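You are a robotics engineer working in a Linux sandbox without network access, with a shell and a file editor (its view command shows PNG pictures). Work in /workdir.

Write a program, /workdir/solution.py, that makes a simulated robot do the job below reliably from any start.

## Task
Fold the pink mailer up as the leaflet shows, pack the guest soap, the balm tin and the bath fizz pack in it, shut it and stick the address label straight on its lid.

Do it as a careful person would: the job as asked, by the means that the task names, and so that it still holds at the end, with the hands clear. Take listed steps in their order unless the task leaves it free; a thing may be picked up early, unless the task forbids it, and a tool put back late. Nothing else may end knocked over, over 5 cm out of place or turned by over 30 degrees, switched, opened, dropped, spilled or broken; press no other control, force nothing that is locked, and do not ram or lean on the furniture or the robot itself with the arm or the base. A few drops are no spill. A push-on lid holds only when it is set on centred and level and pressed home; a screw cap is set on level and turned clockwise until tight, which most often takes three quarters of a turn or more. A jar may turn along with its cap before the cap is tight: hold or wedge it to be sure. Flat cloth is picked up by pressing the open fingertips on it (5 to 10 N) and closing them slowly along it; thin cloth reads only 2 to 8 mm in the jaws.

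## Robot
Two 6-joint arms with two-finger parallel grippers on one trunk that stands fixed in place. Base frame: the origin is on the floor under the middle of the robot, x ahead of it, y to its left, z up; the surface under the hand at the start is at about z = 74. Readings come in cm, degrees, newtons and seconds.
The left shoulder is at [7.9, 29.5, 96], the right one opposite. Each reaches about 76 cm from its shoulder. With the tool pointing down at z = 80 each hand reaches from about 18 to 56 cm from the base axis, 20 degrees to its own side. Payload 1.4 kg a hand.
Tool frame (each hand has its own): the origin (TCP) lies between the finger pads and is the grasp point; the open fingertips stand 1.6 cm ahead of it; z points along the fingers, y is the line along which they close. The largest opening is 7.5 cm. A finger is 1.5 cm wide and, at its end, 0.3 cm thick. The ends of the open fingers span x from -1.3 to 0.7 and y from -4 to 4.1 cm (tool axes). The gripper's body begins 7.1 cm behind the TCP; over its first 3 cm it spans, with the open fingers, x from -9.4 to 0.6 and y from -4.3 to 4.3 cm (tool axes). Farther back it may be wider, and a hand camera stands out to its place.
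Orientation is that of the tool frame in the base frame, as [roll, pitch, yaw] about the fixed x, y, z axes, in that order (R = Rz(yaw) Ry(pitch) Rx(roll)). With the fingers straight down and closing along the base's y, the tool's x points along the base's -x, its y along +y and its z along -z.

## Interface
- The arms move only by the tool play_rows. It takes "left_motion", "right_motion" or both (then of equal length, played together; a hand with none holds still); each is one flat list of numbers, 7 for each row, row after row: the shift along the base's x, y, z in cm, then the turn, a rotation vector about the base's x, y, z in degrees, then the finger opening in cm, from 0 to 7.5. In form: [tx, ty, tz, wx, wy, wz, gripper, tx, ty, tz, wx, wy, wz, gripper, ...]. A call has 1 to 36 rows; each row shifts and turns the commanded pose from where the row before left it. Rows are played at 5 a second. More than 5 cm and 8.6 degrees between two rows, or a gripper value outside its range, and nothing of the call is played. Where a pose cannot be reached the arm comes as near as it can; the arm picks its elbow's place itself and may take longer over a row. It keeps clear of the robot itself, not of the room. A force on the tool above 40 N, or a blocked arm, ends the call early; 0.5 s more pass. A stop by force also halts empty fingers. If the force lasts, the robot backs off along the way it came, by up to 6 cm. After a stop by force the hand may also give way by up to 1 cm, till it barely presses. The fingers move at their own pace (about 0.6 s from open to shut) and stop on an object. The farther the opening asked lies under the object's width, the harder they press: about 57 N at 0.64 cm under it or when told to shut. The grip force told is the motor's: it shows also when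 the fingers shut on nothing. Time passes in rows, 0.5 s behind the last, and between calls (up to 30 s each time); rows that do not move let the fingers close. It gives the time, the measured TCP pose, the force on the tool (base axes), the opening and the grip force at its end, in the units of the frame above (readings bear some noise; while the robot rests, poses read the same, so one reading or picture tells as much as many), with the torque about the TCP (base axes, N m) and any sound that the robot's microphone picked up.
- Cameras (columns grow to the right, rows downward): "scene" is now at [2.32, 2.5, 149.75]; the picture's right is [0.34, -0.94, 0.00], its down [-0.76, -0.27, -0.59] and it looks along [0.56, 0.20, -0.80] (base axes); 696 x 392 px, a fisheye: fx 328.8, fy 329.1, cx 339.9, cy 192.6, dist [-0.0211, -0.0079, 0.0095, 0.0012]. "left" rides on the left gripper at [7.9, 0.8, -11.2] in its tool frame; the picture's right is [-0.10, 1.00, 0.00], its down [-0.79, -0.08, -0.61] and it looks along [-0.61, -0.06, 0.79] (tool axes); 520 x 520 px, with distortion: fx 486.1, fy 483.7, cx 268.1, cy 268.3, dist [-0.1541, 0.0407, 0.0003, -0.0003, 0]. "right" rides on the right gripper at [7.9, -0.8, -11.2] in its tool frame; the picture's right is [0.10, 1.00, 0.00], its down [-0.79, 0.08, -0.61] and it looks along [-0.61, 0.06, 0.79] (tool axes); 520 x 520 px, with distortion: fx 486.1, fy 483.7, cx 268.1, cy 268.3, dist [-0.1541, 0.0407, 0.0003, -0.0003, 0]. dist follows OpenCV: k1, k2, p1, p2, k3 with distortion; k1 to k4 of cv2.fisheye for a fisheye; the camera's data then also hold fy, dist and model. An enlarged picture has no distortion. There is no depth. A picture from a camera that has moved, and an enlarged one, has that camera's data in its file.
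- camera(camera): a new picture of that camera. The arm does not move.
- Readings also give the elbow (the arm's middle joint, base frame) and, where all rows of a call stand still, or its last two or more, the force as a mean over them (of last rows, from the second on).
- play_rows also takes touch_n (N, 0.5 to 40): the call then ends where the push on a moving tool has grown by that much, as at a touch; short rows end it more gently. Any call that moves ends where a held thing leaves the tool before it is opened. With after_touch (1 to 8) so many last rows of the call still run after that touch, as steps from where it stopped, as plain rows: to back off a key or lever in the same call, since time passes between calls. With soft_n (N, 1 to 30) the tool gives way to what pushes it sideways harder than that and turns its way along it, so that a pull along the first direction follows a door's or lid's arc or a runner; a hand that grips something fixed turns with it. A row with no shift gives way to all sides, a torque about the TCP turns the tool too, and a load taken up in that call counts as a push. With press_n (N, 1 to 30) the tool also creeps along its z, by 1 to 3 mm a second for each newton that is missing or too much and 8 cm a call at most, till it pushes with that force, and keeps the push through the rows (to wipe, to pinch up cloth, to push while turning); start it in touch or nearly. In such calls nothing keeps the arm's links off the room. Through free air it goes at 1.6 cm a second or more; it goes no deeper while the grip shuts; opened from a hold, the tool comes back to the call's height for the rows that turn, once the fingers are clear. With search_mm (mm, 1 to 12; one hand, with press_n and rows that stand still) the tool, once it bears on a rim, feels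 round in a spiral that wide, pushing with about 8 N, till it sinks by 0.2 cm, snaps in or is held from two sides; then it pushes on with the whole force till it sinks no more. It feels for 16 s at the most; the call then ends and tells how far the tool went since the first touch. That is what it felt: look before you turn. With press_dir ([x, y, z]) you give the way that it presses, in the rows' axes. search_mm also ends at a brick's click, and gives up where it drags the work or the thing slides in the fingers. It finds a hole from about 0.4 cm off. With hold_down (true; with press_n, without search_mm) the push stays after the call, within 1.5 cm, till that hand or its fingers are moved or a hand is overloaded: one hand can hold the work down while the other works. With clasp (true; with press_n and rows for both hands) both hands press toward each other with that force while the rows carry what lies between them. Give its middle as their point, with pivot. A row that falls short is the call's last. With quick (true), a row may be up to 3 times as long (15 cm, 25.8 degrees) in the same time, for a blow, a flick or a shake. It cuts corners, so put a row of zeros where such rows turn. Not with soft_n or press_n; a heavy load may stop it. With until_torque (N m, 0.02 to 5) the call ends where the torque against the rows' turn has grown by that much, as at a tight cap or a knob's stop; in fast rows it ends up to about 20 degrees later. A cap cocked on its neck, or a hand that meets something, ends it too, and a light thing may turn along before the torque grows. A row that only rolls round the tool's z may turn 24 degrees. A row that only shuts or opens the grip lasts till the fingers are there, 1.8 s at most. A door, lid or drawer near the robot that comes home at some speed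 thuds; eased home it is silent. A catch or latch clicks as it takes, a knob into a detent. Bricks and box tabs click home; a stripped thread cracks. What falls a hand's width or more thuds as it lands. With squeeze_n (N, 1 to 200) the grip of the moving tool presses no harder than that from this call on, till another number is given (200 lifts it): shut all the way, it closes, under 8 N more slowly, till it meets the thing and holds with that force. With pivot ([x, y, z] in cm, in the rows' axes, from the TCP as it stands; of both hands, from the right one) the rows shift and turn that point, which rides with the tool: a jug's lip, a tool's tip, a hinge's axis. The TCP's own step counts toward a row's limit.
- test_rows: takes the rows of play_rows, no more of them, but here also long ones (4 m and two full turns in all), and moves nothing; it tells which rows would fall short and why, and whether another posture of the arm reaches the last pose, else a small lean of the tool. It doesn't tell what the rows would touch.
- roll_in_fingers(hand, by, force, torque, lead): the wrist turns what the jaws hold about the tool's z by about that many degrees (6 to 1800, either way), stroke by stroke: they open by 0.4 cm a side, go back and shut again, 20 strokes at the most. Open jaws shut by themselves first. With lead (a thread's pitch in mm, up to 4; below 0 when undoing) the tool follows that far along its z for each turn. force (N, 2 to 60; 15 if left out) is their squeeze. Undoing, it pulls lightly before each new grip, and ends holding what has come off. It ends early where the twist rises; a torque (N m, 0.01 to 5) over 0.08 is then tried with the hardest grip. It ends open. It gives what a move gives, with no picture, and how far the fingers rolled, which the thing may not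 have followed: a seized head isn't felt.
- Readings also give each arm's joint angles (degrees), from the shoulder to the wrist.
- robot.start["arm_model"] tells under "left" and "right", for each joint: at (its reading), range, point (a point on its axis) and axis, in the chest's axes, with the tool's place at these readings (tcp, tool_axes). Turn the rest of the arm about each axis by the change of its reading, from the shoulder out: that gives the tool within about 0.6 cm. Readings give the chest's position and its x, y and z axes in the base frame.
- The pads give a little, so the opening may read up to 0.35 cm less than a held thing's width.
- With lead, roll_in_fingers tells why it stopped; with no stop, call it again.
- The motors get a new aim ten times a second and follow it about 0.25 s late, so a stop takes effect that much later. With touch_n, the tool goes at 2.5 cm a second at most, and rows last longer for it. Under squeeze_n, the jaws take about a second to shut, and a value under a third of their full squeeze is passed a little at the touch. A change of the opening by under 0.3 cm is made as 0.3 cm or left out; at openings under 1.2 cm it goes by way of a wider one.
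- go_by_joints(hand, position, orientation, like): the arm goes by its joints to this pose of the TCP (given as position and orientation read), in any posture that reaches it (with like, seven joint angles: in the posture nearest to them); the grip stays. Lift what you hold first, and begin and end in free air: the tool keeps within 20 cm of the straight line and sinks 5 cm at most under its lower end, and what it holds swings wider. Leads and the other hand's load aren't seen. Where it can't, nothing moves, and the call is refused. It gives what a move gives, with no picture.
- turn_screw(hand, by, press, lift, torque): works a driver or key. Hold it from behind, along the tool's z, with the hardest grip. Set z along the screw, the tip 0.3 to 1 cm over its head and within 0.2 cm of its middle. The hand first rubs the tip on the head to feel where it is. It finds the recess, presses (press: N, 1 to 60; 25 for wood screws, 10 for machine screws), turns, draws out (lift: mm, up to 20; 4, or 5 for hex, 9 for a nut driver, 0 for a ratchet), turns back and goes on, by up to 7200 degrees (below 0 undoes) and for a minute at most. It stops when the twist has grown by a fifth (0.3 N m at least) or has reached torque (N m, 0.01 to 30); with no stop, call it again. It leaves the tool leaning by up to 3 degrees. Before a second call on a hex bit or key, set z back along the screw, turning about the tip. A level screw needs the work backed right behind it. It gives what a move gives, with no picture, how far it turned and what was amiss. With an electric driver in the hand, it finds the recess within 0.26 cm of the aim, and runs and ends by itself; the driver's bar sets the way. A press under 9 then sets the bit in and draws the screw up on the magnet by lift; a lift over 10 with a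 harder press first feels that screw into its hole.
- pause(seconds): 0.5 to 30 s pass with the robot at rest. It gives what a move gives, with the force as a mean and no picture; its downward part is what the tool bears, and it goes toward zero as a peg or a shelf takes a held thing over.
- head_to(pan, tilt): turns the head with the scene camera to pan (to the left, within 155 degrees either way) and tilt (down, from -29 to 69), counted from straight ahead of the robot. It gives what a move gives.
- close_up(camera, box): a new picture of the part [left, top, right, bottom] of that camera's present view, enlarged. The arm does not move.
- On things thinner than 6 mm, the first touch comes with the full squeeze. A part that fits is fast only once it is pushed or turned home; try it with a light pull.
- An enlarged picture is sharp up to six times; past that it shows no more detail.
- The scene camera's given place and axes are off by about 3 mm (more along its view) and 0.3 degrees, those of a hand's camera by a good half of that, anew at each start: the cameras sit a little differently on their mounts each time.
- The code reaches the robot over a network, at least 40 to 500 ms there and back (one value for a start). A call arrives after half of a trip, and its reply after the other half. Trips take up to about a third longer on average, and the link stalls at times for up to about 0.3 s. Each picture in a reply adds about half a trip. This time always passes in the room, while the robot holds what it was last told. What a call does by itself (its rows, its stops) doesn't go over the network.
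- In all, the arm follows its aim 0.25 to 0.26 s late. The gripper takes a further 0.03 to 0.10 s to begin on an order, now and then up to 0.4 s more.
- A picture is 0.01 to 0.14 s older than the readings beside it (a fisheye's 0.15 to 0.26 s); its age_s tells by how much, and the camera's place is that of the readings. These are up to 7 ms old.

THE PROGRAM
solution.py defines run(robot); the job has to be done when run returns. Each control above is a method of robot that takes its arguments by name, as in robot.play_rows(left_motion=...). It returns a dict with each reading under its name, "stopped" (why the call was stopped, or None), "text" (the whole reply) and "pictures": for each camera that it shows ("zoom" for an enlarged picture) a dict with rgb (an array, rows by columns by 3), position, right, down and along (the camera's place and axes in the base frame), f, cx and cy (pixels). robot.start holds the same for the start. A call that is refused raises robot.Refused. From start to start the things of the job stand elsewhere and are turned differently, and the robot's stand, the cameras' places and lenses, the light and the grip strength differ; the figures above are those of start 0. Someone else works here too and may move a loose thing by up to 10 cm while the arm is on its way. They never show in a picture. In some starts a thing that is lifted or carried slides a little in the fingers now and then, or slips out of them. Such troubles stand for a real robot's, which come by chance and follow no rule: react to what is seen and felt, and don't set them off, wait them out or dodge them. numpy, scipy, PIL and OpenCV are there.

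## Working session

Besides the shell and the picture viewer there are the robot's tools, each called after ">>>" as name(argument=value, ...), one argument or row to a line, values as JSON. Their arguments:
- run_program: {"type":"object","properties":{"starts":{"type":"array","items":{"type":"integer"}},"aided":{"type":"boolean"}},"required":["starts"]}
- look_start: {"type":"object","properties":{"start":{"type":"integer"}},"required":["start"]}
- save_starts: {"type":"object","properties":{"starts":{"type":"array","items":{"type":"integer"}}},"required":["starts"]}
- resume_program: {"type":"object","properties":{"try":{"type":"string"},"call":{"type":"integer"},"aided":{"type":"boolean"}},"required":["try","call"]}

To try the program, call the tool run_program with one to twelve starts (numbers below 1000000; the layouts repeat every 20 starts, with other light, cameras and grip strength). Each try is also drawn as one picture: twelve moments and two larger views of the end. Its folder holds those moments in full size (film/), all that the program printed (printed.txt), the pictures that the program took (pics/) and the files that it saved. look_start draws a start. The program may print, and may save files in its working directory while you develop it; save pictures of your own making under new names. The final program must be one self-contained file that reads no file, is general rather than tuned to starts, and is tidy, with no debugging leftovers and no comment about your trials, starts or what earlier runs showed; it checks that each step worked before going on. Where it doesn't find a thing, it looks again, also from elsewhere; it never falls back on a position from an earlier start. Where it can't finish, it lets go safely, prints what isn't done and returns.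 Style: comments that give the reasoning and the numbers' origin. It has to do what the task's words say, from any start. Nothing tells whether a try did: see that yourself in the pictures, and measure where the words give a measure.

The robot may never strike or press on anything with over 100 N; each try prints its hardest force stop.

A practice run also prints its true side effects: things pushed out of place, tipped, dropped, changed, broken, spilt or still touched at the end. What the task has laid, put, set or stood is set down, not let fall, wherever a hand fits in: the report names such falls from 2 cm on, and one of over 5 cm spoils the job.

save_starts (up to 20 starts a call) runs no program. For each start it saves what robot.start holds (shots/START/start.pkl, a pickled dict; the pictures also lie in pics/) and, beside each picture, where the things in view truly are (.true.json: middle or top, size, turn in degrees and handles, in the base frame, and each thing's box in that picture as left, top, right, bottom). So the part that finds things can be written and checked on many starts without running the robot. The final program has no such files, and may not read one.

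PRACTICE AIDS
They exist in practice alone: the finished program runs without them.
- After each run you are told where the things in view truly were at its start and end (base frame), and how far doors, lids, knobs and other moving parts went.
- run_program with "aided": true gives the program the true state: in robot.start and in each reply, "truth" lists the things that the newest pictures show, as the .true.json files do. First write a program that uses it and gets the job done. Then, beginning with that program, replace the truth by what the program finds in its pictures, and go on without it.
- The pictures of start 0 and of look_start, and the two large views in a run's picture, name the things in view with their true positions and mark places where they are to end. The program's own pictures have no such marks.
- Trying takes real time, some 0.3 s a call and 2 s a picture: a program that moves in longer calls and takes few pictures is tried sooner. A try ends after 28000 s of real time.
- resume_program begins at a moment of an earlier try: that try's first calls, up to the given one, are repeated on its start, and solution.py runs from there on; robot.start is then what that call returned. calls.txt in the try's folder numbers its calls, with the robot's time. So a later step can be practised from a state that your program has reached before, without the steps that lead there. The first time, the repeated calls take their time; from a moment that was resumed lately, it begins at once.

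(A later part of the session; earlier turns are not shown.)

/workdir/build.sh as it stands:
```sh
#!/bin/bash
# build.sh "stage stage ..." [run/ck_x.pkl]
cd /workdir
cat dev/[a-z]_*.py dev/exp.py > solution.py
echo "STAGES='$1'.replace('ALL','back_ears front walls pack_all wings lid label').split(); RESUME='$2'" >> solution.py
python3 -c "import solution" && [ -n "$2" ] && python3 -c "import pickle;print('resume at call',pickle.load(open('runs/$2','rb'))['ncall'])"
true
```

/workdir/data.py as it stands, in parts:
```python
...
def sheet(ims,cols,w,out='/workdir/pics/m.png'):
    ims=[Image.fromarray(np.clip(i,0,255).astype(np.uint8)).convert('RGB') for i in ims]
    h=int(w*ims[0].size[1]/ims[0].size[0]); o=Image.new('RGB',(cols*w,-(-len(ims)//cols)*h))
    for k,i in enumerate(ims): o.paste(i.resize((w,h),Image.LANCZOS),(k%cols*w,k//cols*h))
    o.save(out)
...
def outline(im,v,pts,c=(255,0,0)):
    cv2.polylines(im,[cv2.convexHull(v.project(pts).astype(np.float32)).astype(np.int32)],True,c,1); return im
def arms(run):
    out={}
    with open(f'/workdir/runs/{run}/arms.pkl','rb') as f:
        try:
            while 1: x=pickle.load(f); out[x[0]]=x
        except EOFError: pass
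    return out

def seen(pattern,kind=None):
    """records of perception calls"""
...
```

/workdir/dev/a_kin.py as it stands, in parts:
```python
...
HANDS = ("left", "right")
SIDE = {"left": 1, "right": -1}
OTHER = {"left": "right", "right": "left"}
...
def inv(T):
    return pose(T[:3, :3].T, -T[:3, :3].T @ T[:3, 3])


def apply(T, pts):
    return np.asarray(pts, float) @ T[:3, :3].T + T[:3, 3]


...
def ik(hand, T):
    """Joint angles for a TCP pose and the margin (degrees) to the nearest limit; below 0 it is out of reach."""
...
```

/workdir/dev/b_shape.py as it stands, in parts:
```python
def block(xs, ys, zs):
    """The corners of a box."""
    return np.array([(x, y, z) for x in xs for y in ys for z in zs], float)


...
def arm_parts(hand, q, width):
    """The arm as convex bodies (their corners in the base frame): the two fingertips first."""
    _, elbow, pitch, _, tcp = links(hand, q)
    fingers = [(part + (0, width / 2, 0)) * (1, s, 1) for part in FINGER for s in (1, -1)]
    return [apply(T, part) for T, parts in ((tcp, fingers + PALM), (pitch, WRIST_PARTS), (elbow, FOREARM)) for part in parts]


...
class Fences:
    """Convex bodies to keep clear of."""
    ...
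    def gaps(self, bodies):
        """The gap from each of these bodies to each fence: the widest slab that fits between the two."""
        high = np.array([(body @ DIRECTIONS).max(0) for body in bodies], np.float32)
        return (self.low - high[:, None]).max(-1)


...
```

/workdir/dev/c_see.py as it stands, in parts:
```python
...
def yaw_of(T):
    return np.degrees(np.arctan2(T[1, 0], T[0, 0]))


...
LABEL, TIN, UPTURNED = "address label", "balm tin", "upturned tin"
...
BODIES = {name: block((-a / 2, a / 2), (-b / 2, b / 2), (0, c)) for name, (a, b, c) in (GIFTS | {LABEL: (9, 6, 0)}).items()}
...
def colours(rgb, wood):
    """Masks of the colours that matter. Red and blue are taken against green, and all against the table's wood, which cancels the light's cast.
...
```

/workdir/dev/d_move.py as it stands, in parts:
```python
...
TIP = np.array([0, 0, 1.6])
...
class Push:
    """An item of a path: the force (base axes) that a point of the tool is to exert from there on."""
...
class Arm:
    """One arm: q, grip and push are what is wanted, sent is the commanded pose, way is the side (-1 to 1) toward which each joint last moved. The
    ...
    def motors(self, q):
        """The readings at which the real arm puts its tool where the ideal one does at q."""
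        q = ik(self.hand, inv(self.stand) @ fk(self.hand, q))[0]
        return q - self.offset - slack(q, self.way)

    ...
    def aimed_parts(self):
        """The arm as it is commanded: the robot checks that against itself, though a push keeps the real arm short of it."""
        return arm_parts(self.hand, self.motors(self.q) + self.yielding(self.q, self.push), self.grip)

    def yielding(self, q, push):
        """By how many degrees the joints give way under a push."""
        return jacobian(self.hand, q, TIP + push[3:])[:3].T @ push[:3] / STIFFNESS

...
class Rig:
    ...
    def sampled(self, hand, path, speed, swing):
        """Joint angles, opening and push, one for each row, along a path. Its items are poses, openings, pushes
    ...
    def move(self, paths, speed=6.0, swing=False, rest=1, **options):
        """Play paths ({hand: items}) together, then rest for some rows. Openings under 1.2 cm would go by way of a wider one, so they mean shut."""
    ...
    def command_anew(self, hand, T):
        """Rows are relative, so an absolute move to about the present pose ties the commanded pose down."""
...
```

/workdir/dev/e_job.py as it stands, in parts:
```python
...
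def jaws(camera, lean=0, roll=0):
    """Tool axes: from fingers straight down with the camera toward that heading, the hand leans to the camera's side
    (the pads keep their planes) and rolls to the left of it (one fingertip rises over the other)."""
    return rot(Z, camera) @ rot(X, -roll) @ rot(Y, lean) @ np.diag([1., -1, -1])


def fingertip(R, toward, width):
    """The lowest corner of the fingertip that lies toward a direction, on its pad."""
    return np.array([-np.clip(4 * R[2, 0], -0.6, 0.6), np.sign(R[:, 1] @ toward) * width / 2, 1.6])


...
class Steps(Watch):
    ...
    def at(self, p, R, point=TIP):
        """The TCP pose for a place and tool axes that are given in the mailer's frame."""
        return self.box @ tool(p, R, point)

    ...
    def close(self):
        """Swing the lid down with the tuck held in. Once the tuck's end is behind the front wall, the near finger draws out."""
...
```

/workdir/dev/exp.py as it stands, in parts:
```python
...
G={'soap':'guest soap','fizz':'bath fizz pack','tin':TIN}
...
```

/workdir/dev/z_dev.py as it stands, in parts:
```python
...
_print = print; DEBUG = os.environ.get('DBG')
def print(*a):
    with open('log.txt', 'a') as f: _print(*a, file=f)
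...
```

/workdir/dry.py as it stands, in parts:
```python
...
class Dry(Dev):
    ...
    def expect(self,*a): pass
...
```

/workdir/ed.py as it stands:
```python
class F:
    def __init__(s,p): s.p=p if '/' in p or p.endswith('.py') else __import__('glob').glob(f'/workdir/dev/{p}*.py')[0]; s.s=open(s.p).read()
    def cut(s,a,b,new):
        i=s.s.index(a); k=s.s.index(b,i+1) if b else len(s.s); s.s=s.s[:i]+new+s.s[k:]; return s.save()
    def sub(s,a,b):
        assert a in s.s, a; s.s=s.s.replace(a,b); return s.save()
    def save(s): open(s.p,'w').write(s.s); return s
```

```bash
cd /workdir && ./P 141_start227 112 128 | cut -c1-170; echo; ./P 141_start70 170 204 | grep -v "^[0-9]* r\[" | cut -c1-150; sed -n '215,218p;244,247p' runs/141_start70/calls.txt
```

```text
112 r[ 6. -8.5 3.8] e[ 0.2 -0. 0.2] f[-0.2 0.1 -0.1] w3.5/0
113 r[ 6. -8.5 3.9] e[ 0.2 -0. 0.2] f[-0.3 0.2 -0.2] w0.2/52 box[-0.8 0.2 0.2] 0/0 RBe=90
114 r[ 4.2 -8.5 3.2] e[-0.1 -0.2 -0. ] f[-2.3 -0.2 4. ] w0.2/52 box[ 0.2 -0.2 0.5] 4/3 B=83 RBe=94
115 r[ 7.4 -8.2 4.6] e[0.5 0.1 0.3] f[-0.5 0.1 -0.7] w0.2/52 box[1.6 0.5 0.5] -1/2 B=39 RBe=88
116 r[ 5.4 -8.5 7. ] e[ 0.2 -0. -0.4] f[0.2 0.3 1.1] w3.5/0 box[-0.1 0.4 0.1] -1/0 B=36
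117 @ 146 box[-0.8 -0. 0.1] -0/0
118 r[11.2 -1.9 11.8] e[ 0.1 -0.3 -0.8] f[-0.2 -0.1 1.5] w0.0/39
119 @ 148 box[-0.7 -0. 0.1] -0/0
120 r[14.7 -1.4 4.7] e[0.4 0.2 1.1] f[ 0.3 0.7 -1.9] w0.0/39 box[-0.1 -0.1 1.6] 1/14
121 l[-7.4 3. 2. ] e[-0.1 -0. -0.1] f[ 1.3 -0.3 -1.8] w5.0/0 box[-0.1 0. 1.5] 1/13
122 r[13.1 -1.9 5.4] e[ 0.2 -0.2 -0.7] f[-0.3 0.3 0.1] w0.0/39 box[-0.9 -0.7 1.4] 2/13
123 r[ 2.1 -0.1 7.1] e[-0.4 -0.2 -0.5] f[ 0.3 -0.1 0.9] w0.0/39 box[-0.9 -0.7 1.4] 2/13
124 r[ 2.5 -0.4 -0.2] e[ 0.3 -0.1 -0.5] f[ -4.5 -2.3 -19.3] w0.0/39 box[-1. -0.7 0.9] 2/8 F=7
125 l[-8.6 3.5 1.4] e[ 1.4 -0.2 0.6] f[ 3.3 -0.1 4.1] w5.0/3 box[-0.9 -0.7 1.5] 2/13 Lo=3 Ro=3
126 l[-6.5 2.8 3.1] e[ 1. -0.9 0.4] f[ 3.2 0.9 -1.4] w4.7/2 box[-0.5 -0.7 2.5] 2/24 B=43 F=12 Lo=5
127 l[-5.2 3.4 3. ] e[-0.2 -0.3 -0.4] f[3.5 1.8 1.7] w3.5/2 box[-0.5 -0.6 2.5] 2/24 F=34
128 l[-5. 3.1 2.8] e[-1.3 -0.6 -0.4] f[4. 3.7 4.1] w3.3/10 box[-0.5 -0.6 2.4] 2/24 F=40

171 l[-3.3 3.7 9.2] e[ 0.3 -0.2 0.1] f[-0.6 1. 2. ] w0.0/38
172 l[-11.6 47.4 22.3] e[-0. -0.3 -0.2] f[-0.4 0.8 1.7] w0.0/38 r[-15.2 -43.9 22.5] e[0. 0.3 0.1] f[-1. -1.1 0.8] w0.0/38 box[-0.3 0.3 0.1] -0/0
173 @ 208 box[-0.3 0.2 0.1] -0/0
175 @ 210 box[-0.3 0.2 0.1] -0/0
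177 l[-11.9 12.5 1.3] e[-0.6 0.1 -0.5] f[ 0.5 4. 10.8] w0.0/38 box[-0.3 0.2 0.1] -0/0
178 l[-7.9 11.4 1.8] e[ 0.1 -0.5 -0. ] f[-0. 3.7 6.5] w0.0/38 box[-0.3 0.2 0.1] -0/0 F=84 LFe=-6
179 l[-5. 11.8 2.1] e[ 0.6 -0.9 0.3] f[1.4 2.8 4.3] w0.0/37 box[-0.3 0.2 0.1] -0/0 LFe=42
180 l[-2.5 10.8 1.8] e[ 0.3 -0.4 -0. ] f[0.3 1.7 4.4] w0.0/38 box[-0.3 0.2 0.1] -0/0 LFe=69
181 l[-2. 8.6 1.6] e[ 0.1 0.1 -0.2] f[-0.1 -0.5 1.6] w0.0/38 box[-0.3 0.2 0.1] -0/0 LFe=100
182 l[-3.5 6.3 1.3] e[-0.4 0.1 -0.5] f[-0.4 0.9 3.3] w0.0/38 box[-0.3 0.2 0.1] -0/0 LFe=141
183 l[-4.9 5.3 1.3] e[-0.2 0.2 -0.5] f[-0.5 -0.1 0.6] w0.0/38 box[-0.3 0.2 0.1] -0/0 F=79 LFe=167
184 l[-1.8 9.9 8.9] e[ 0.5 -0.6 0.1] f[-0.5 3. 4.8] w0.0/38 box[-0.3 0.2 0.1] -0/0 LFe=86
186 l[-11.6 47.3 22.4] e[ 0.1 -0.3 -0.1] f[-0.7 1. 0.8] w0.0/38 r[-15.4 -44.1 22.5] e[-0.1 0.2 0. ] f[-0.6 -0.5 1.4] w0.0/37 box[-0.3 0.2 0.1] -0/0
187 @ 223 box[-0.3 0.2 0.1] -0/0
189 @ 226 box[-0.3 0.2 0.1] -0/0
191 l[-5.8 3.6 4.4] e[ 0.2 -0.4 0.4] f[4.8 1.6 3.2] w0.0/38 box[-0.3 0.2 0.1] -0/0 F=92
192 l[-8.1 7.4 10.2] e[ 0.4 -0.6 0.2] f[-1.5 4.6 6.4] w0.0/38 box[-0.3 0.2 0.1] -0/0 F=88
194 l[-11.8 47.2 22.1] e[-0.1 -0.3 -0.4] f[-0.2 1.1 2.8] w0.0/38 r[-15.3 -44.3 22.4] e[-0. 0.1 -0. ] f[-0.3 -0.3 1. ] w0.0/38 box[-0.3 0.2 0.1] -0/0
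195 @ 232 box[-0.3 0.2 0.1] -0/0
197 @ 235 box[-0.3 0.2 0.1] -0/0
202 @ 240 box[-0.2 0.2 0.2] -0/0
203 @ 241 box[-0.2 0.2 0.2] -0/0
204 l[-0.8 21.9 2. ] e[-0.7 -0.1 -0.5] f[-15.3 15.7 34.1] w0.0/38 box[-0.2 0.2 0.2] -0/0
215 481.1 s play_rows
216 482.4 s go_by_joints
217 484.7 s play_rows
218 488.9 s play_rows
244 531.8 s play_rows
245 532.8 s go_by_joints
246 533.8 s go_by_joints
247 536.4 s play_rows
```

```bash
cd /workdir && cat > /tmp/t.py <<'E'
import re,glob
for f in sorted(glob.glob('runs/1[234]*/log.txt')):
    L=[l for l in open(f).read().split('\n') if re.match(r'\d+ [lr]\[',l)]
    for i,l in enumerate(L):
        m=re.match(r'\d+ ([lr])\[ *(\S+) +(\S+) +([-\d.]+) *\] e\[ *(\S+) .* f\[ *(\S+) +\S+ +([-\d.]+) *\] w0',l)
        if m and 1.2<float(m[2])<3.5 and abs(float(m[3]))<1.3 and float(m[4])<1.5 and i+6<len(L) and ' w5.' in L[i+1]+L[i+2].replace('w4.','w5.'):
            T=[(re.search(r'box\[[^]]*\] -?\d+/(\d+)',x) or [0,'.'])[1] for x in L[i-2:i+6]]
            print(f[5:-8].replace('_start','/'),m[1],m[2],m[4],m[7],','.join(T),end=' | ')
E
python3 /tmp/t.py | fold -w 200
```

```text
120/21 l 1.5 -0.6 -20.2 9,.,0,0,0,0,0,0 | 120/23 l 1.9 -0.4 -21.2 9,.,3,3,3,0,0,0 | 120/23 l 1.5 -0.5 -19.8 0,0,0,.,0,0,0,0 | 120/25 l 1.7 -0.6 -21.5 9,.,0,0,0,0,0,0 | 120/31 l 1.4 -0.6 -20.7 10,.,3,2
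,0,0,0,0 | 120/33 r 1.8 -0.5 -20.8 9,.,2,1,0,0,0,0 | 120/35 l 1.7 -0.5 -22. 9,.,2,2,0,0,0,0 | 120/37 l 1.3 -0.4 -20.8 10,.,2,0,0,0,0,0 | 120/38 l 1.8 -0.7 -19.1 10,.,2,1,0,0,0,0 | 120/39 l 1.5 -0.7 -2
1.6 10,.,0,0,0,0,0,0 | 133/50 l 1.7 -0.4 -21.5 10,.,3,3,3,0,0,0 | 133/55 l 1.8 -0.3 -21.6 9,.,2,2,0,0,0,0 | 133/56 l 1.8 -0.5 -20.7 11,11,3,3,0,0,0,0 | 133/57 l 1.4 -0.5 -21.1 10,.,2,2,0,0,0,0 | 134/6
0 l 1.6 -0.4 -22.7 9,.,0,0,0,0,0,0 | 134/61 l 1.6 -0.4 -19.2 9,.,0,0,0,0,0,0 | 134/63 l 1.8 -0.5 -20. 9,.,1,1,0,0,0,0 | 134/64 l 1.7 -0.4 -20.1 10,.,2,1,0,0,0,0 | 134/65 l 1.6 -0.6 -19.6 9,.,1,0,0,0,0
,0 | 134/66 l 1.7 -0.3 -19.5 9,9,0,0,0,0,0,0 | 134/67 r 1.8 -0.5 -18.1 10,.,0,0,0,0,0,0 | 134/68 l 1.9 -0.5 -20.7 9,.,2,2,0,0,0,0 | 134/69 l 1.8 -0.5 -21. 9,.,1,1,0,0,0,0 | 134/72 l 2. -0.2 -19.6 8,.,
1,1,1,0,0,0 | 140/231 l 1.8 -0.4 -23. 9,.,2,2,2,0,0,0 | 140/237 l 1.5 -0.5 -21.5 10,.,0,0,0,0,0,0 | 140/246 l 1.6 -0.4 -20.9 8,.,0,0,0,0,0,0 | 141/227 r 2.5 -0.2 -19.3 13,13,8,13,24,24,24,22 | 141/246
 l 1.6 -0.4 -21.1 9,9,0,0,0,0,0,0 | 141/62 l 1.6 -0.4 -18.4 8,.,1,0,0,0,0,0 | 141/70 l 1.7 -0.6 -20.5 9,8,1,1,0,0,0,0 | 141/71 l 1.6 -0.4 -21.9 10,.,1,1,0,0,0,0 | 141/73 r 1.6 -0.6 -20.9 8,.,0,0,0,0,0
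,0 | 141/75 l 1.6 -0.5 -21.7 8,.,3,2,0,0,0,0 | 141/76 l 1.7 -0.6 -20. 10,.,0,0,0,0,0,0 | 141/78 l 1.6 -0.7 -18.9 11,.,2,0,0,0,0,0 | 141/82 l 1.8 -0.3 -21.1 8,.,2,2,0,0,0,0 | 
```

```bash
cd /workdir && cat > /tmp/t.py <<'E'
import re,glob
for f in sorted(glob.glob('runs/1[34]*/log.txt')):
    L=[l for l in open(f).read().split('\n') if re.match(r'\d+ [lr]\[',l)]
    W=[re.search(r' w(\S+)',l)[1] for l in L if re.search(r' F=1[3-5]\d',l)]
    if W: print(*W[:4],end=' | ')
E
python3 /tmp/t.py | fold -w 200; echo; python3 - <<'E'
exec(open('/workdir/data.py').read())
for r in ('141_start70','141_start71','141_start73'):
    A=arms(r); a=A[max(A)][1]
    for h in HANDS: _print(r,h,a[h]['friction'],a[h]['bias'],a[h]['offset'])
A=arms('141_start70')
for n in (213,214,215,244):
    a=A[n][1]; P=[arm_parts(h,ik(h,a[h]['sent'])[0],a[h]['grip']) for h in HANDS]; G=gaps(*P); i,k=np.unravel_index(G.argmin(),G.shape)
    _print(n,G.min().round(1),i,k,[(int(i),int(k),round(float(G[i,k]),1)) for i,k in zip(*np.where(G<2.2))])
E
```

```text
2.0/0 2.0/0 2.0/1 2.0/0 | 2.1/1 2.0/0 2.0/1 2.0/1 | 2.1/1 2.1/2 2.1/0 2.1/1 | 2.2/10 2.2/11 2.2/12 2.2/12 | 3.0/0 3.0/0 3.0/0 3.0/1 | 3.2/1 3.2/0 3.2/0 3.2/0 | 3.2/2 3.2/1 3.2/0 3.2/0 | 3.0/1 3.0/0 3.
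0/0 3.0/1 | 3.2/1 3.2/0 3.2/0 3.2/2 | 3.1/1 3.1/0 3.1/0 3.1/1 | 3.3/1 3.2/0 3.2/0 3.3/1 | 3.0/1 3.0/0 3.0/1 3.0/1 | 3.2/1 3.2/1 3.2/1 3.2/1 | 3.1/1 3.1/1 3.1/0 3.1/1 | 3.1/0 3.1/1 3.1/0 3.1/0 | 3.0/1 
3.0/1 3.0/0 3.0/1 | 3.1/1 3.1/1 3.1/0 3.1/1 | 3.2/1 3.2/0 3.2/0 3.2/0 | 3.2/2 3.2/1 3.1/0 3.1/0 | 3.1/1 3.1/1 3.1/0 3.1/0 | 3.1/0 3.1/1 3.1/1 3.1/1 | 3.0/1 3.0/1 3.0/0 3.0/1 | 3.2/1 3.2/1 3.2/0 3.2/1 
| 3.0/0 3.0/0 3.0/2 3.0/1 | 3.2/1 3.2/1 3.2/0 3.2/1 | 3.2/0 3.1/0 3.1/0 3.1/1 | 3.3/1 3.3/2 3.2/1 3.2/0 | 3.2/1 3.2/0 3.2/0 3.2/1 | 
141_start70 left [0.2  1.46 1.08 1.4  0.98 0.63] [ 0.07 -0.11 -0.13 -0.04 -0.04  0.1 ] [ 0.3   0.12 -0.11 -0.64 -0.43 -0.3 ]
141_start70 right [0.19 1.39 1.07 1.3  0.97 0.67] [ 0.11 -0.2  -0.25  0.   -0.04 -0.06] [-0.16  0.21 -0.05  1.28  0.18 -3.21]
141_start71 left [0.4  1.33 0.85 0.97 1.   0.82] [ 0.02 -0.04 -0.16 -0.1   0.01  0.06] [ 0.35 -0.08  0.02  2.75 -0.35 -1.46]
141_start71 right [0.19 1.44 1.07 1.39 0.88 0.88] [-0.   -0.17 -0.12 -0.1   0.06 -0.09] [ 0.05  0.39 -0.01  0.53  0.96 -0.57]
141_start73 left [0.26 1.71 0.98 1.05 1.03 0.89] [-0.06 -0.24 -0.13 -0.03 -0.05 -0.02] [ 1.14 -0.   -0.06  0.4  -4.67 -0.43]
141_start73 right [0.28 1.47 1.23 1.31 1.02 0.74] [-0.02  0.07 -0.48  0.09  0.04 -0.07] [-0.36  0.01  0.03 -0.02  0.62 -1.22]
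213 3.0 11 11 []
214 1.2 11 11 [(11, 11, 1.2)]
215 0.0 11 11 [(11, 11, 0.0), (11, 13, 1.1)]
244 -1.2 11 11 [(11, 11, -1.2), (11, 13, 0.5)]
```

```bash
cd /workdir && cat > gapstat.py <<'E'
"""least commanded gap between the arms at the ends of calls, for each run"""
exec(open('/workdir/data.py').read())
for f in sorted(glob.glob(f'/workdir/runs/{sys.argv[1]}/arms.pkl')):
    r=f.split('/')[-2]; A=arms(r); W={}
    for n,(_,a,box,*_r) in A.items():
        if np.linalg.norm((a['left']['sent']-a['right']['sent'])[:3,3])>30: continue
        P=[arm_parts(h,ik(h,a[h]['sent'])[0],a[h]['grip']) for h in HANDS]; G=gaps(*P); i,k=np.unravel_index(G.argmin(),G.shape)
        key='W' if max(i,k)>10 else 'H'
        if G.min()<W.get(key,(9,))[0]: W[key]=(round(float(G.min()),1),int(i),int(k),n,*box[:2,3].round().astype(int).tolist(),round(yaw_of(box)))
    _print(r.replace('_start','/'),*[k+str(v).replace(' ','') for k,v in sorted(W.items())],end=' | ')
E
python3 gapstat.py '1[34][0134]*' | fold -w 200
```

```text
130/31 | 131/31 | 133/50 H(1.6,3,0,403,48,3,0) W(1.3,11,11,252,41,4,0) | 133/55 H(1.7,3,0,392,48,3,0) W(1.3,11,11,215,41,-1,1) | 133/56 H(1.5,3,0,386,47,3,2) W(1.7,11,11,204,42,-1,2) | 133/57 H(2.0,3,
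1,367,48,4,2) W(1.4,12,5,120,38,0,1) | 134/60 H(1.3,3,0,375,48,4,1) W(0.9,12,5,130,38,-1,1) | 134/61 H(1.4,3,0,378,47,6,3) W(0.8,11,11,197,41,-1,2) | 134/62 | 134/63 H(1.1,3,0,402,48,3,2) W(1.3,11,11,
245,41,1,-5) | 134/64 H(1.2,3,0,378,48,3,2) W(1.8,12,5,128,38,0,1) | 134/65 H(1.8,3,0,374,47,3,1) W(1.4,11,11,212,41,-1,4) | 134/66 H(1.8,1,1,402,44,1,26) W(2.7,12,5,128,38,7,2) | 134/67 H(2.2,3,0,381
,48,3,7) W(2.2,11,11,199,40,-7,7) | 134/68 H(1.8,3,0,407,48,3,-1) W(0.4,11,11,235,41,1,6) | 134/69 H(1.9,4,4,186,38,-2,-2) W(1.6,11,11,244,41,-1,1) | 134/72 H(1.6,3,0,394,49,3,4) W(0.8,11,11,198,40,1,
8) | 134/74 H(0.8,3,0,363,48,-1,0) W(0.1,11,11,217,40,0,0) | 140/231 H(1.6,3,0,367,47,3,1) W(1.2,12,5,112,38,-1,1) | 140/237 H(1.9,6,1,118,38,0,1) W(0.9,12,5,122,38,0,1) | 140/246 H(3.0,6,1,124,39,7,2
) W(2.2,12,5,128,39,7,2) | 140/62 | 141/227 H(1.3,3,0,422,49,4,1) W(1.4,12,5,164,41,-5,-12) | 141/246 H(2.6,3,1,422,44,1,28) W(2.4,12,5,127,39,8,2) | 141/62 H(2.5,3,0,532,48,-4,12) W(0.0,11,11,348,40,
-1,12) | 141/70 H(1.4,3,0,459,48,5,2) W(-1.2,11,11,244,40,-3,14) | 141/71 H(1.5,3,0,361,47,3,3) W(1.3,12,5,112,39,0,2) | 141/73 H(1.1,3,0,400,47,3,4) W(0.0,11,11,218,41,-1,1) | 141/75 H(1.8,4,6,192,39
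,-1,2) W(0.2,11,11,224,42,0,0) | 141/76 H(1.5,3,0,379,48,3,0) W(1.4,11,11,217,42,-1,3) | 141/78 H(1.8,1,1,377,48,3,1) W(1.9,11,11,204,41,-9,4) | 141/82 H(2.1,3,0,419,47,4,2) W(2.0,12,5,170,38,0,0) | 
```

```bash
cd /workdir && python3 - <<'E'
exec(open('/workdir/data.py').read())
for r,n in (('141_start70',215),('141_start73',218),('141_start75',224),('134_start74',217),('134_start68',235),('141_start62',348),('141_start76',217),('133_start56',204)):
    _,d,box,*_r=arms(r)[n]; a={}
    for h in HANDS: a[h]=Arm.__new__(Arm); a[h].__dict__.update(d[h])
    g=lambda f: round(float(gaps(*[arm_parts(h,f(a[h]),3)[11:] for h in HANDS]).min()),1)
    _print(r,'sent',g(lambda x:ik(x.hand,x.sent)[0]),'aimed',g(lambda x:x.motors(x.q)+x.yielding(x.q,x.push)),'motors',g(lambda x:x.motors(x.q)),'ideal',g(lambda x:x.q),'true',g(lambda x:ik(x.hand,x.now)[0]),*[(a[h].push[:3].round(1),apply(inv(box)@a[h].goal,TIP).round(1)) for h in HANDS])
E
```

```text
141_start70 sent 0.0 aimed 0.4 motors 0.2 ideal 1.0 true 0.7 (array([-0.1,  0.5, -1.9]), array([0.4, 7.7, 2.1])) (array([ 0.,  0., -8.]), array([ 1.9, -8.2,  2.1]))
141_start73 sent 0.0 aimed 0.9 motors -0.5 ideal 0.9 true 1.0 (array([0., 0., 0.]), array([0.4, 7.6, 2.2])) (array([ 0.,  0., -8.]), array([ 2.4, -8. ,  2.3]))
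141_start75 sent 0.2 aimed 0.9 motors 0.7 ideal 1.6 true 2.2 (array([ 0.,  0., -8.]), array([1.9, 8.2, 2.7])) (array([0., 0., 0.]), array([ 0.4, -7.7,  2.2]))
134_start74 sent 0.1 aimed 0.6 motors -0.8 ideal 0.4 true 0.6 (array([  0.,   0., -12.]), array([1.3, 8.2, 1.5])) (array([-0. , -0.7, -3.1]), array([ 0.4, -7.7,  2.1]))
134_start68 sent 0.4 aimed 1.0 motors -0.1 ideal 0.8 true 1.1 (array([0., 0., 0.]), array([-0.1,  8.5,  1.5])) (array([ 0.,  0., -8.]), array([ 2.2, -7.8,  2.3]))
141_start62 sent 0.0 aimed 0.5 motors 0.7 ideal 0.2 true 0.4 (array([0., 0., 0.]), array([0.4, 7.7, 2.2])) (array([ 0.,  0., -8.]), array([ 2.2, -7.7,  2.1]))
141_start76 sent 1.4 aimed 2.0 motors 1.2 ideal 1.4 true 1.8 (array([0., 0., 0.]), array([-0.1,  8.5,  1.5])) (array([ 0.,  0., -8.]), array([ 1.5, -7.7,  2.4]))
133_start56 sent 1.7 aimed 2.4 motors 1.0 ideal 0.6 true 0.9 (array([0., 0., 0.]), array([0.4, 7.7, 2.2])) (array([ 0.,  0., -8.]), array([ 1.4, -8. ,  2.3]))
```

```bash
cd /workdir && cat > /tmp/e.py <<'E'
from ed import F
F('d_move').sub('''    spring, carried = np.zeros(6), ()
''','''    spring, carried, adrift = np.zeros(6), (), False
''').sub('''        self.width, self.joints = reply[self.hand + "_width"], list(reply[self.hand + "_joint angles"])
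''','''        self.width, self.squeeze, self.joints = (reply[self.hand + key] for key in ("_width", "_gripper_force", "_joint angles"))
''').sub('like=arm.joints','like=list(arm.joints)').sub('''        steps = {hand: self.sampled(hand, path, speed, swing) for hand, path in paths.items()}
        rows = []
''','''        steps, rows = {hand: self.sampled(hand, path, speed, swing) for hand, path in paths.items()}, []
        for hand in paths:
            if self.arm[hand].adrift:
                self.command_anew(hand, self.arm[hand].read)
''').sub('''        """Rows are relative, so an absolute move to about the present pose ties the commanded pose down."""
        arm = self.arm[hand]
        arm.sent = T
''','''        """Rows are relative, so an absolute move to about the present pose ties the commanded pose down. In a tight spot the robot refuses that,
        and it is made up for before a later move."""
        arm = self.arm[hand]
        arm.sent, arm.adrift = T, False
''').sub('''            arm.sent = arm.read
''','''            arm.sent, arm.adrift = arm.read, True
''')
F('e_').sub('''TIP + arm.push[3:])), rest=rest)
''','''TIP + arm.push[3:])), rest=rest)
        self.expect(arm.squeeze < 8, "the wall has jammed between the open jaws")
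''').sub('''        """The hand astride its side wall: the inner fingertip's place, the outward roll, the opening and the push."""
        s = SIDE[hand]
        R = jaws(180, 38, -s * roll)
        point = fingertip(R, -s * Y, width)
        return self.at((-0.1, s * out, z), R, point), width, Push(self.box[:3, :3] @ (0, -s * inward, up), point)
''','''        """The hand astride its side wall: the inner fingertip's place, the outward roll, the opening and the push. It rolls up to 3 degrees more
        where the wrists would come too close."""
        s, other = SIDE[hand], Fences(self.arm[OTHER[hand]].aimed_parts[WRIST_BODIES])
        for more in range(4):
            R = jaws(180, 38, -s * (roll + more))
            point = fingertip(R, -s * Y, width)
            T = self.at((-0.1, s * out, z), R, point)
            if other.gaps(arm_parts(hand, self.arm[hand].motors(ik(hand, T)[0]), width)[WRIST_BODIES]).min() > 1.3:
                break
        return T, width, Push(self.box[:3, :3] @ (0, -s * inward, up), point)
''')
F('b_shape').sub('''block((-4, 8), (-4, 4), (-4, 9))]
''','''block((-4, 8), (-4, 4), (-4, 9))]
WRIST_BODIES = slice(11, 14)
''')
E
PYTHONPATH=. python3 /tmp/e.py; ./build.sh "prepare x_v ALL" >/dev/null; sed -n 1,40p dry.py | cut -c1-200; time python3 dry.py ALL 11 | tail -7; cat > /tmp/t.py <<'E'
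exec(open('/workdir/data.py').read())
ims=[]
for d in seen('141_start62','thing'):
    if d.name==LABEL and abs(d.guess[1,3])<40 and d.guess[0,3]>30:
        _print(d.n,d.wood.round(),d.guess[:2,3],round(d.result[1],2)); m=colours(d.view.rgb,d.wood)
        if len(ims)<6 or d.n>500: ims+=[outline(d.view.rgb.copy(),d.view,apply(d.result[0],BODIES[LABEL])),np.dstack([m['pale'],m[LABEL],m['dark']])*255]
sheet(ims[:12],6,250)
E
python3 /tmp/t.py
```

```text
"""dry.py "stages" [x y yaw ...] : reach and clearances without the simulator"""
import sys,glob
src=''.join(open(f).read() for f in sorted(glob.glob('/workdir/dev/[a-z]_*.py'))+['/workdir/dev/exp.py'])
exec(src)
print=_print
class R0: start=pickle.load(open('/workdir/shots/5/start.pkl','rb'))
class Dry(Dev):
    dry=True
    def call(self,name,**kw):
        self.ncall+=1; self.clicks+=1
        if name=='play_rows': self.t+=.7+len(kw.get('left_motion',kw.get('right_motion')))/35
        for a in self.arm.values(): a.q_read=a.q; a.width=6.7 if a.grip==0 and a.push[2]<-10 else a.grip
        return {'stopped':None,'text':''}
    def snap(self,*a,**k): pass
    def expect(self,*a): pass
    def is_shut(self): return self.angles["lid"]>83
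    def look(self,*a,**k): return 0
    def find(self,name): return self.note(name,self.places[name])
    def seen_at(self,hand,name,expected): return expected
    def grasp(self,hand,what,a,b,**k): self.go(hand,a)
    def survey(self):
        for name in BODIES:
            t=self.truth[name]; self.note(name,level(*t['centre'][:2],81.5 if name==LABEL else 74.8,t['yaw']+90*('soap' in name or name==LABEL)))
        a,b=(self.places[n][:3,3] for n in ('guest soap','bath fizz pack'))
        self.things['board']=apply(level(*(a+b)[:2]/2,74,np.degrees(np.arctan2(*(a-b)[1::-1]))),BOARD)
        if self.start==2: self.things|={f'clutter {k}':np.array([(x+back,y+left,74+up) for back,up in ((0,0),(0,2),(3,7),(16,27),(20,0)) for left in (0,4)]) for k,(x,y) in enumerate(((68.5,-4),(68,-8)
        if os.path.exists(f:=f'/workdir/shots/{self.start%20}/survey.pkl'): d=pickle.load(open(f,'rb')); self.things,self.places=d['things'],d['places']
    def zoom(self,*a): pass
    def find_clutter(self):
        self.nf=getattr(self,'nf',0)+1; self.allc=getattr(self,"allc",dict(self.things))
        self.things={k:b for k,b in self.things.items() if k[0]!="c"}|{k:b+X*(-3.5 if self.nf==1 else 3)*(-20<b[0,1]<4) for k,b in self.allc.items() if k[0]=="c"}
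    def overview(self,*a): pass
    def show(self,*a,**k): pass
def truth_of(s):
    out={}
    for f in glob.glob(f'/workdir/shots/{s}/pics/*.true.json'):
        d=json.load(open(f)); out|={t['name']:t for t in (d if isinstance(d,list) else d.get('things',d))}
    out.setdefault('address label',{'centre':[38,-46,81.5],'yaw':-80}); return out
ALL="survey back_ears front walls pack_all wings lid label"
def dry(stages,start,quiet=False):
   back_ears t=82 
   front t=230 hands=2.0[5, 4]@98 cmd trunk=2.4[6]@56 trunk=2.7[4]@56 card=-1.8[2, 14]@86
   walls t=342 hands=0.4[4, 6]@104 cmd hands=1.7[11, 11]@126 cmd trunk=1.9[9]@127 card=-3.5[3, 13]@128
   pack_all t=423 card=-0.9[2, 13]@155 stuff=0.5[0, 3]@159
   wings t=525 hands=2.4[6, 11]@192 cmd trunk=0.7[9]@187 card=-2.0[5, 3]@188
   lid t=577 card=-0.5[2, 3]@230 joint=9.8[3]@229
   label t=643 cmd hands=1.2[3, 1]@246 card=0.2[2, 3]@246 stuff=0.9[1, 0]@240
45 [254. 239. 209.] [45.09 28.66] 0.14
53 [254. 239. 209.] [44.91 28.88] 0.16
64 [254. 239. 209.] [44.75 28.7 ] 0.15
71 [254. 239. 209.] [46.2  28.64] 0.15
116 [254. 239. 210.] [ 48.24 -34.57] 0.84
521 [254. 239. 210.] [ 48.21 -34.32] 0.85
529 [254. 239. 210.] [47.87 -5.81] 0.71
539 [254. 239. 210.] [48.07 -5.79] 0.82
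546 [254. 239. 210.] [48.1  -5.74] 0.83
real	0m13.073s
user	0m13.200s
sys	0m0.044s
```

View /workdir/pics/m.png

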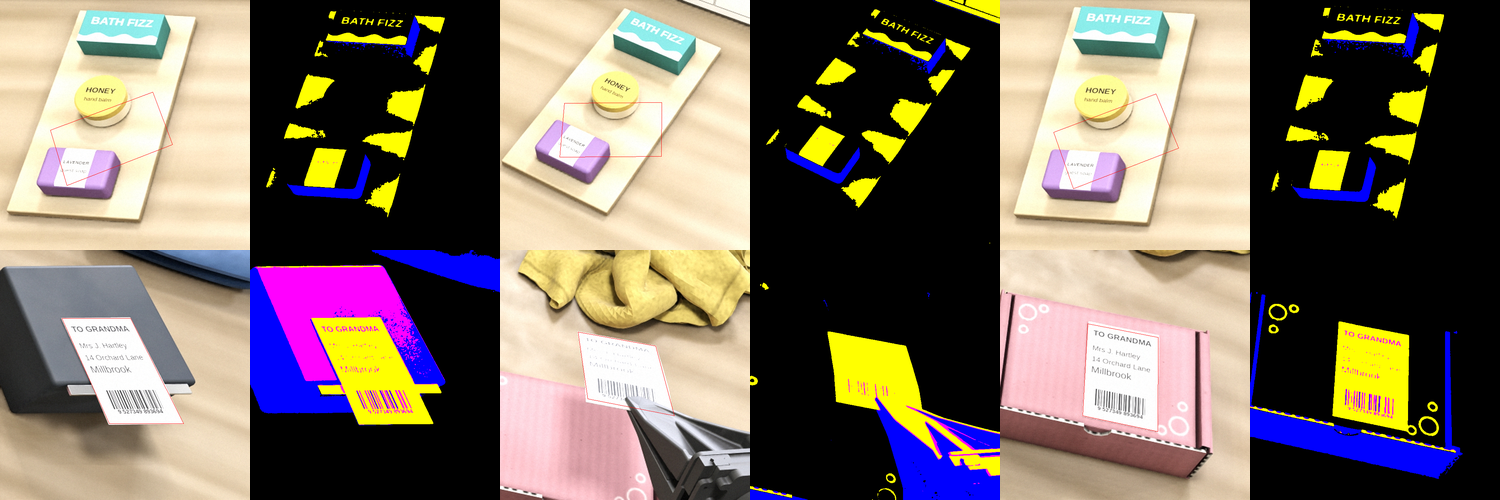

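```bash
cd /workdir && ls && cat final.sh build.sh && wc -l dev/*.py solution.py
```

```text
B
D
L
P
PC
Q
S
build.sh
cal.pkl
data.py
dev
dev_bak_095
dev_bak_100
dev_bak_102
dev_bak_105
dev_bak_107
dev_bak_112
dev_bak_113
dev_bak_114
dev_bak_118
dev_bak_123
dev_bak_131
dev_bak_134
doc.py
dry.py
ed.py
final.sh
gapstat.py
keep
light.py
mkck.py
mont.py
opt.py
pics
regress.py
runs
shots
solution.py
solution_clean_1.py
solution_clean_2.py
start0
terr.py
tlook.py
tthing.py
#!/bin/bash
# final.sh : the clean, self-contained program
cd /workdir; cat dev/[a-y]_*.py | grep -v '#dev$' > solution.py; python3 -c "import solution"; python3 -m pyflakes solution.py 2>/dev/null; wc -l solution.py
#!/bin/bash
# build.sh "stage stage ..." [run/ck_x.pkl]
cd /workdir
cat dev/[a-z]_*.py dev/exp.py > solution.py
echo "STAGES='$1'.replace('ALL','back_ears front walls pack_all wings lid label').split(); RESUME='$2'" >> solution.py
python3 -c "import solution" && [ -n "$2" ] && python3 -c "import pickle;print('resume at call',pickle.load(open('runs/$2','rb'))['ncall'])"
true
   142 dev/a_kin.py
    97 dev/b_model.py
    59 dev/b_shape.py
   300 dev/c_see.py
   389 dev/d_move.py
   119 dev/d_watch.py
   667 dev/e_job.py
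    55 dev/exp.py
   421 dev/f_plan.py
    18 dev/g_run.py
    17 dev/kin0.py
    20 dev/lib.py
    48 dev/t1.py
     9 dev/t10.py
    26 dev/t2.py
    16 dev/t3.py
    30 dev/t4.py
    11 dev/t5.py
     6 dev/t6.py
    15 dev/t7.py
    19 dev/t8.py
    17 dev/t9.py
    35 dev/x1.py
   128 dev/z_dev.py
  2396 solution.py
  5060 total
```

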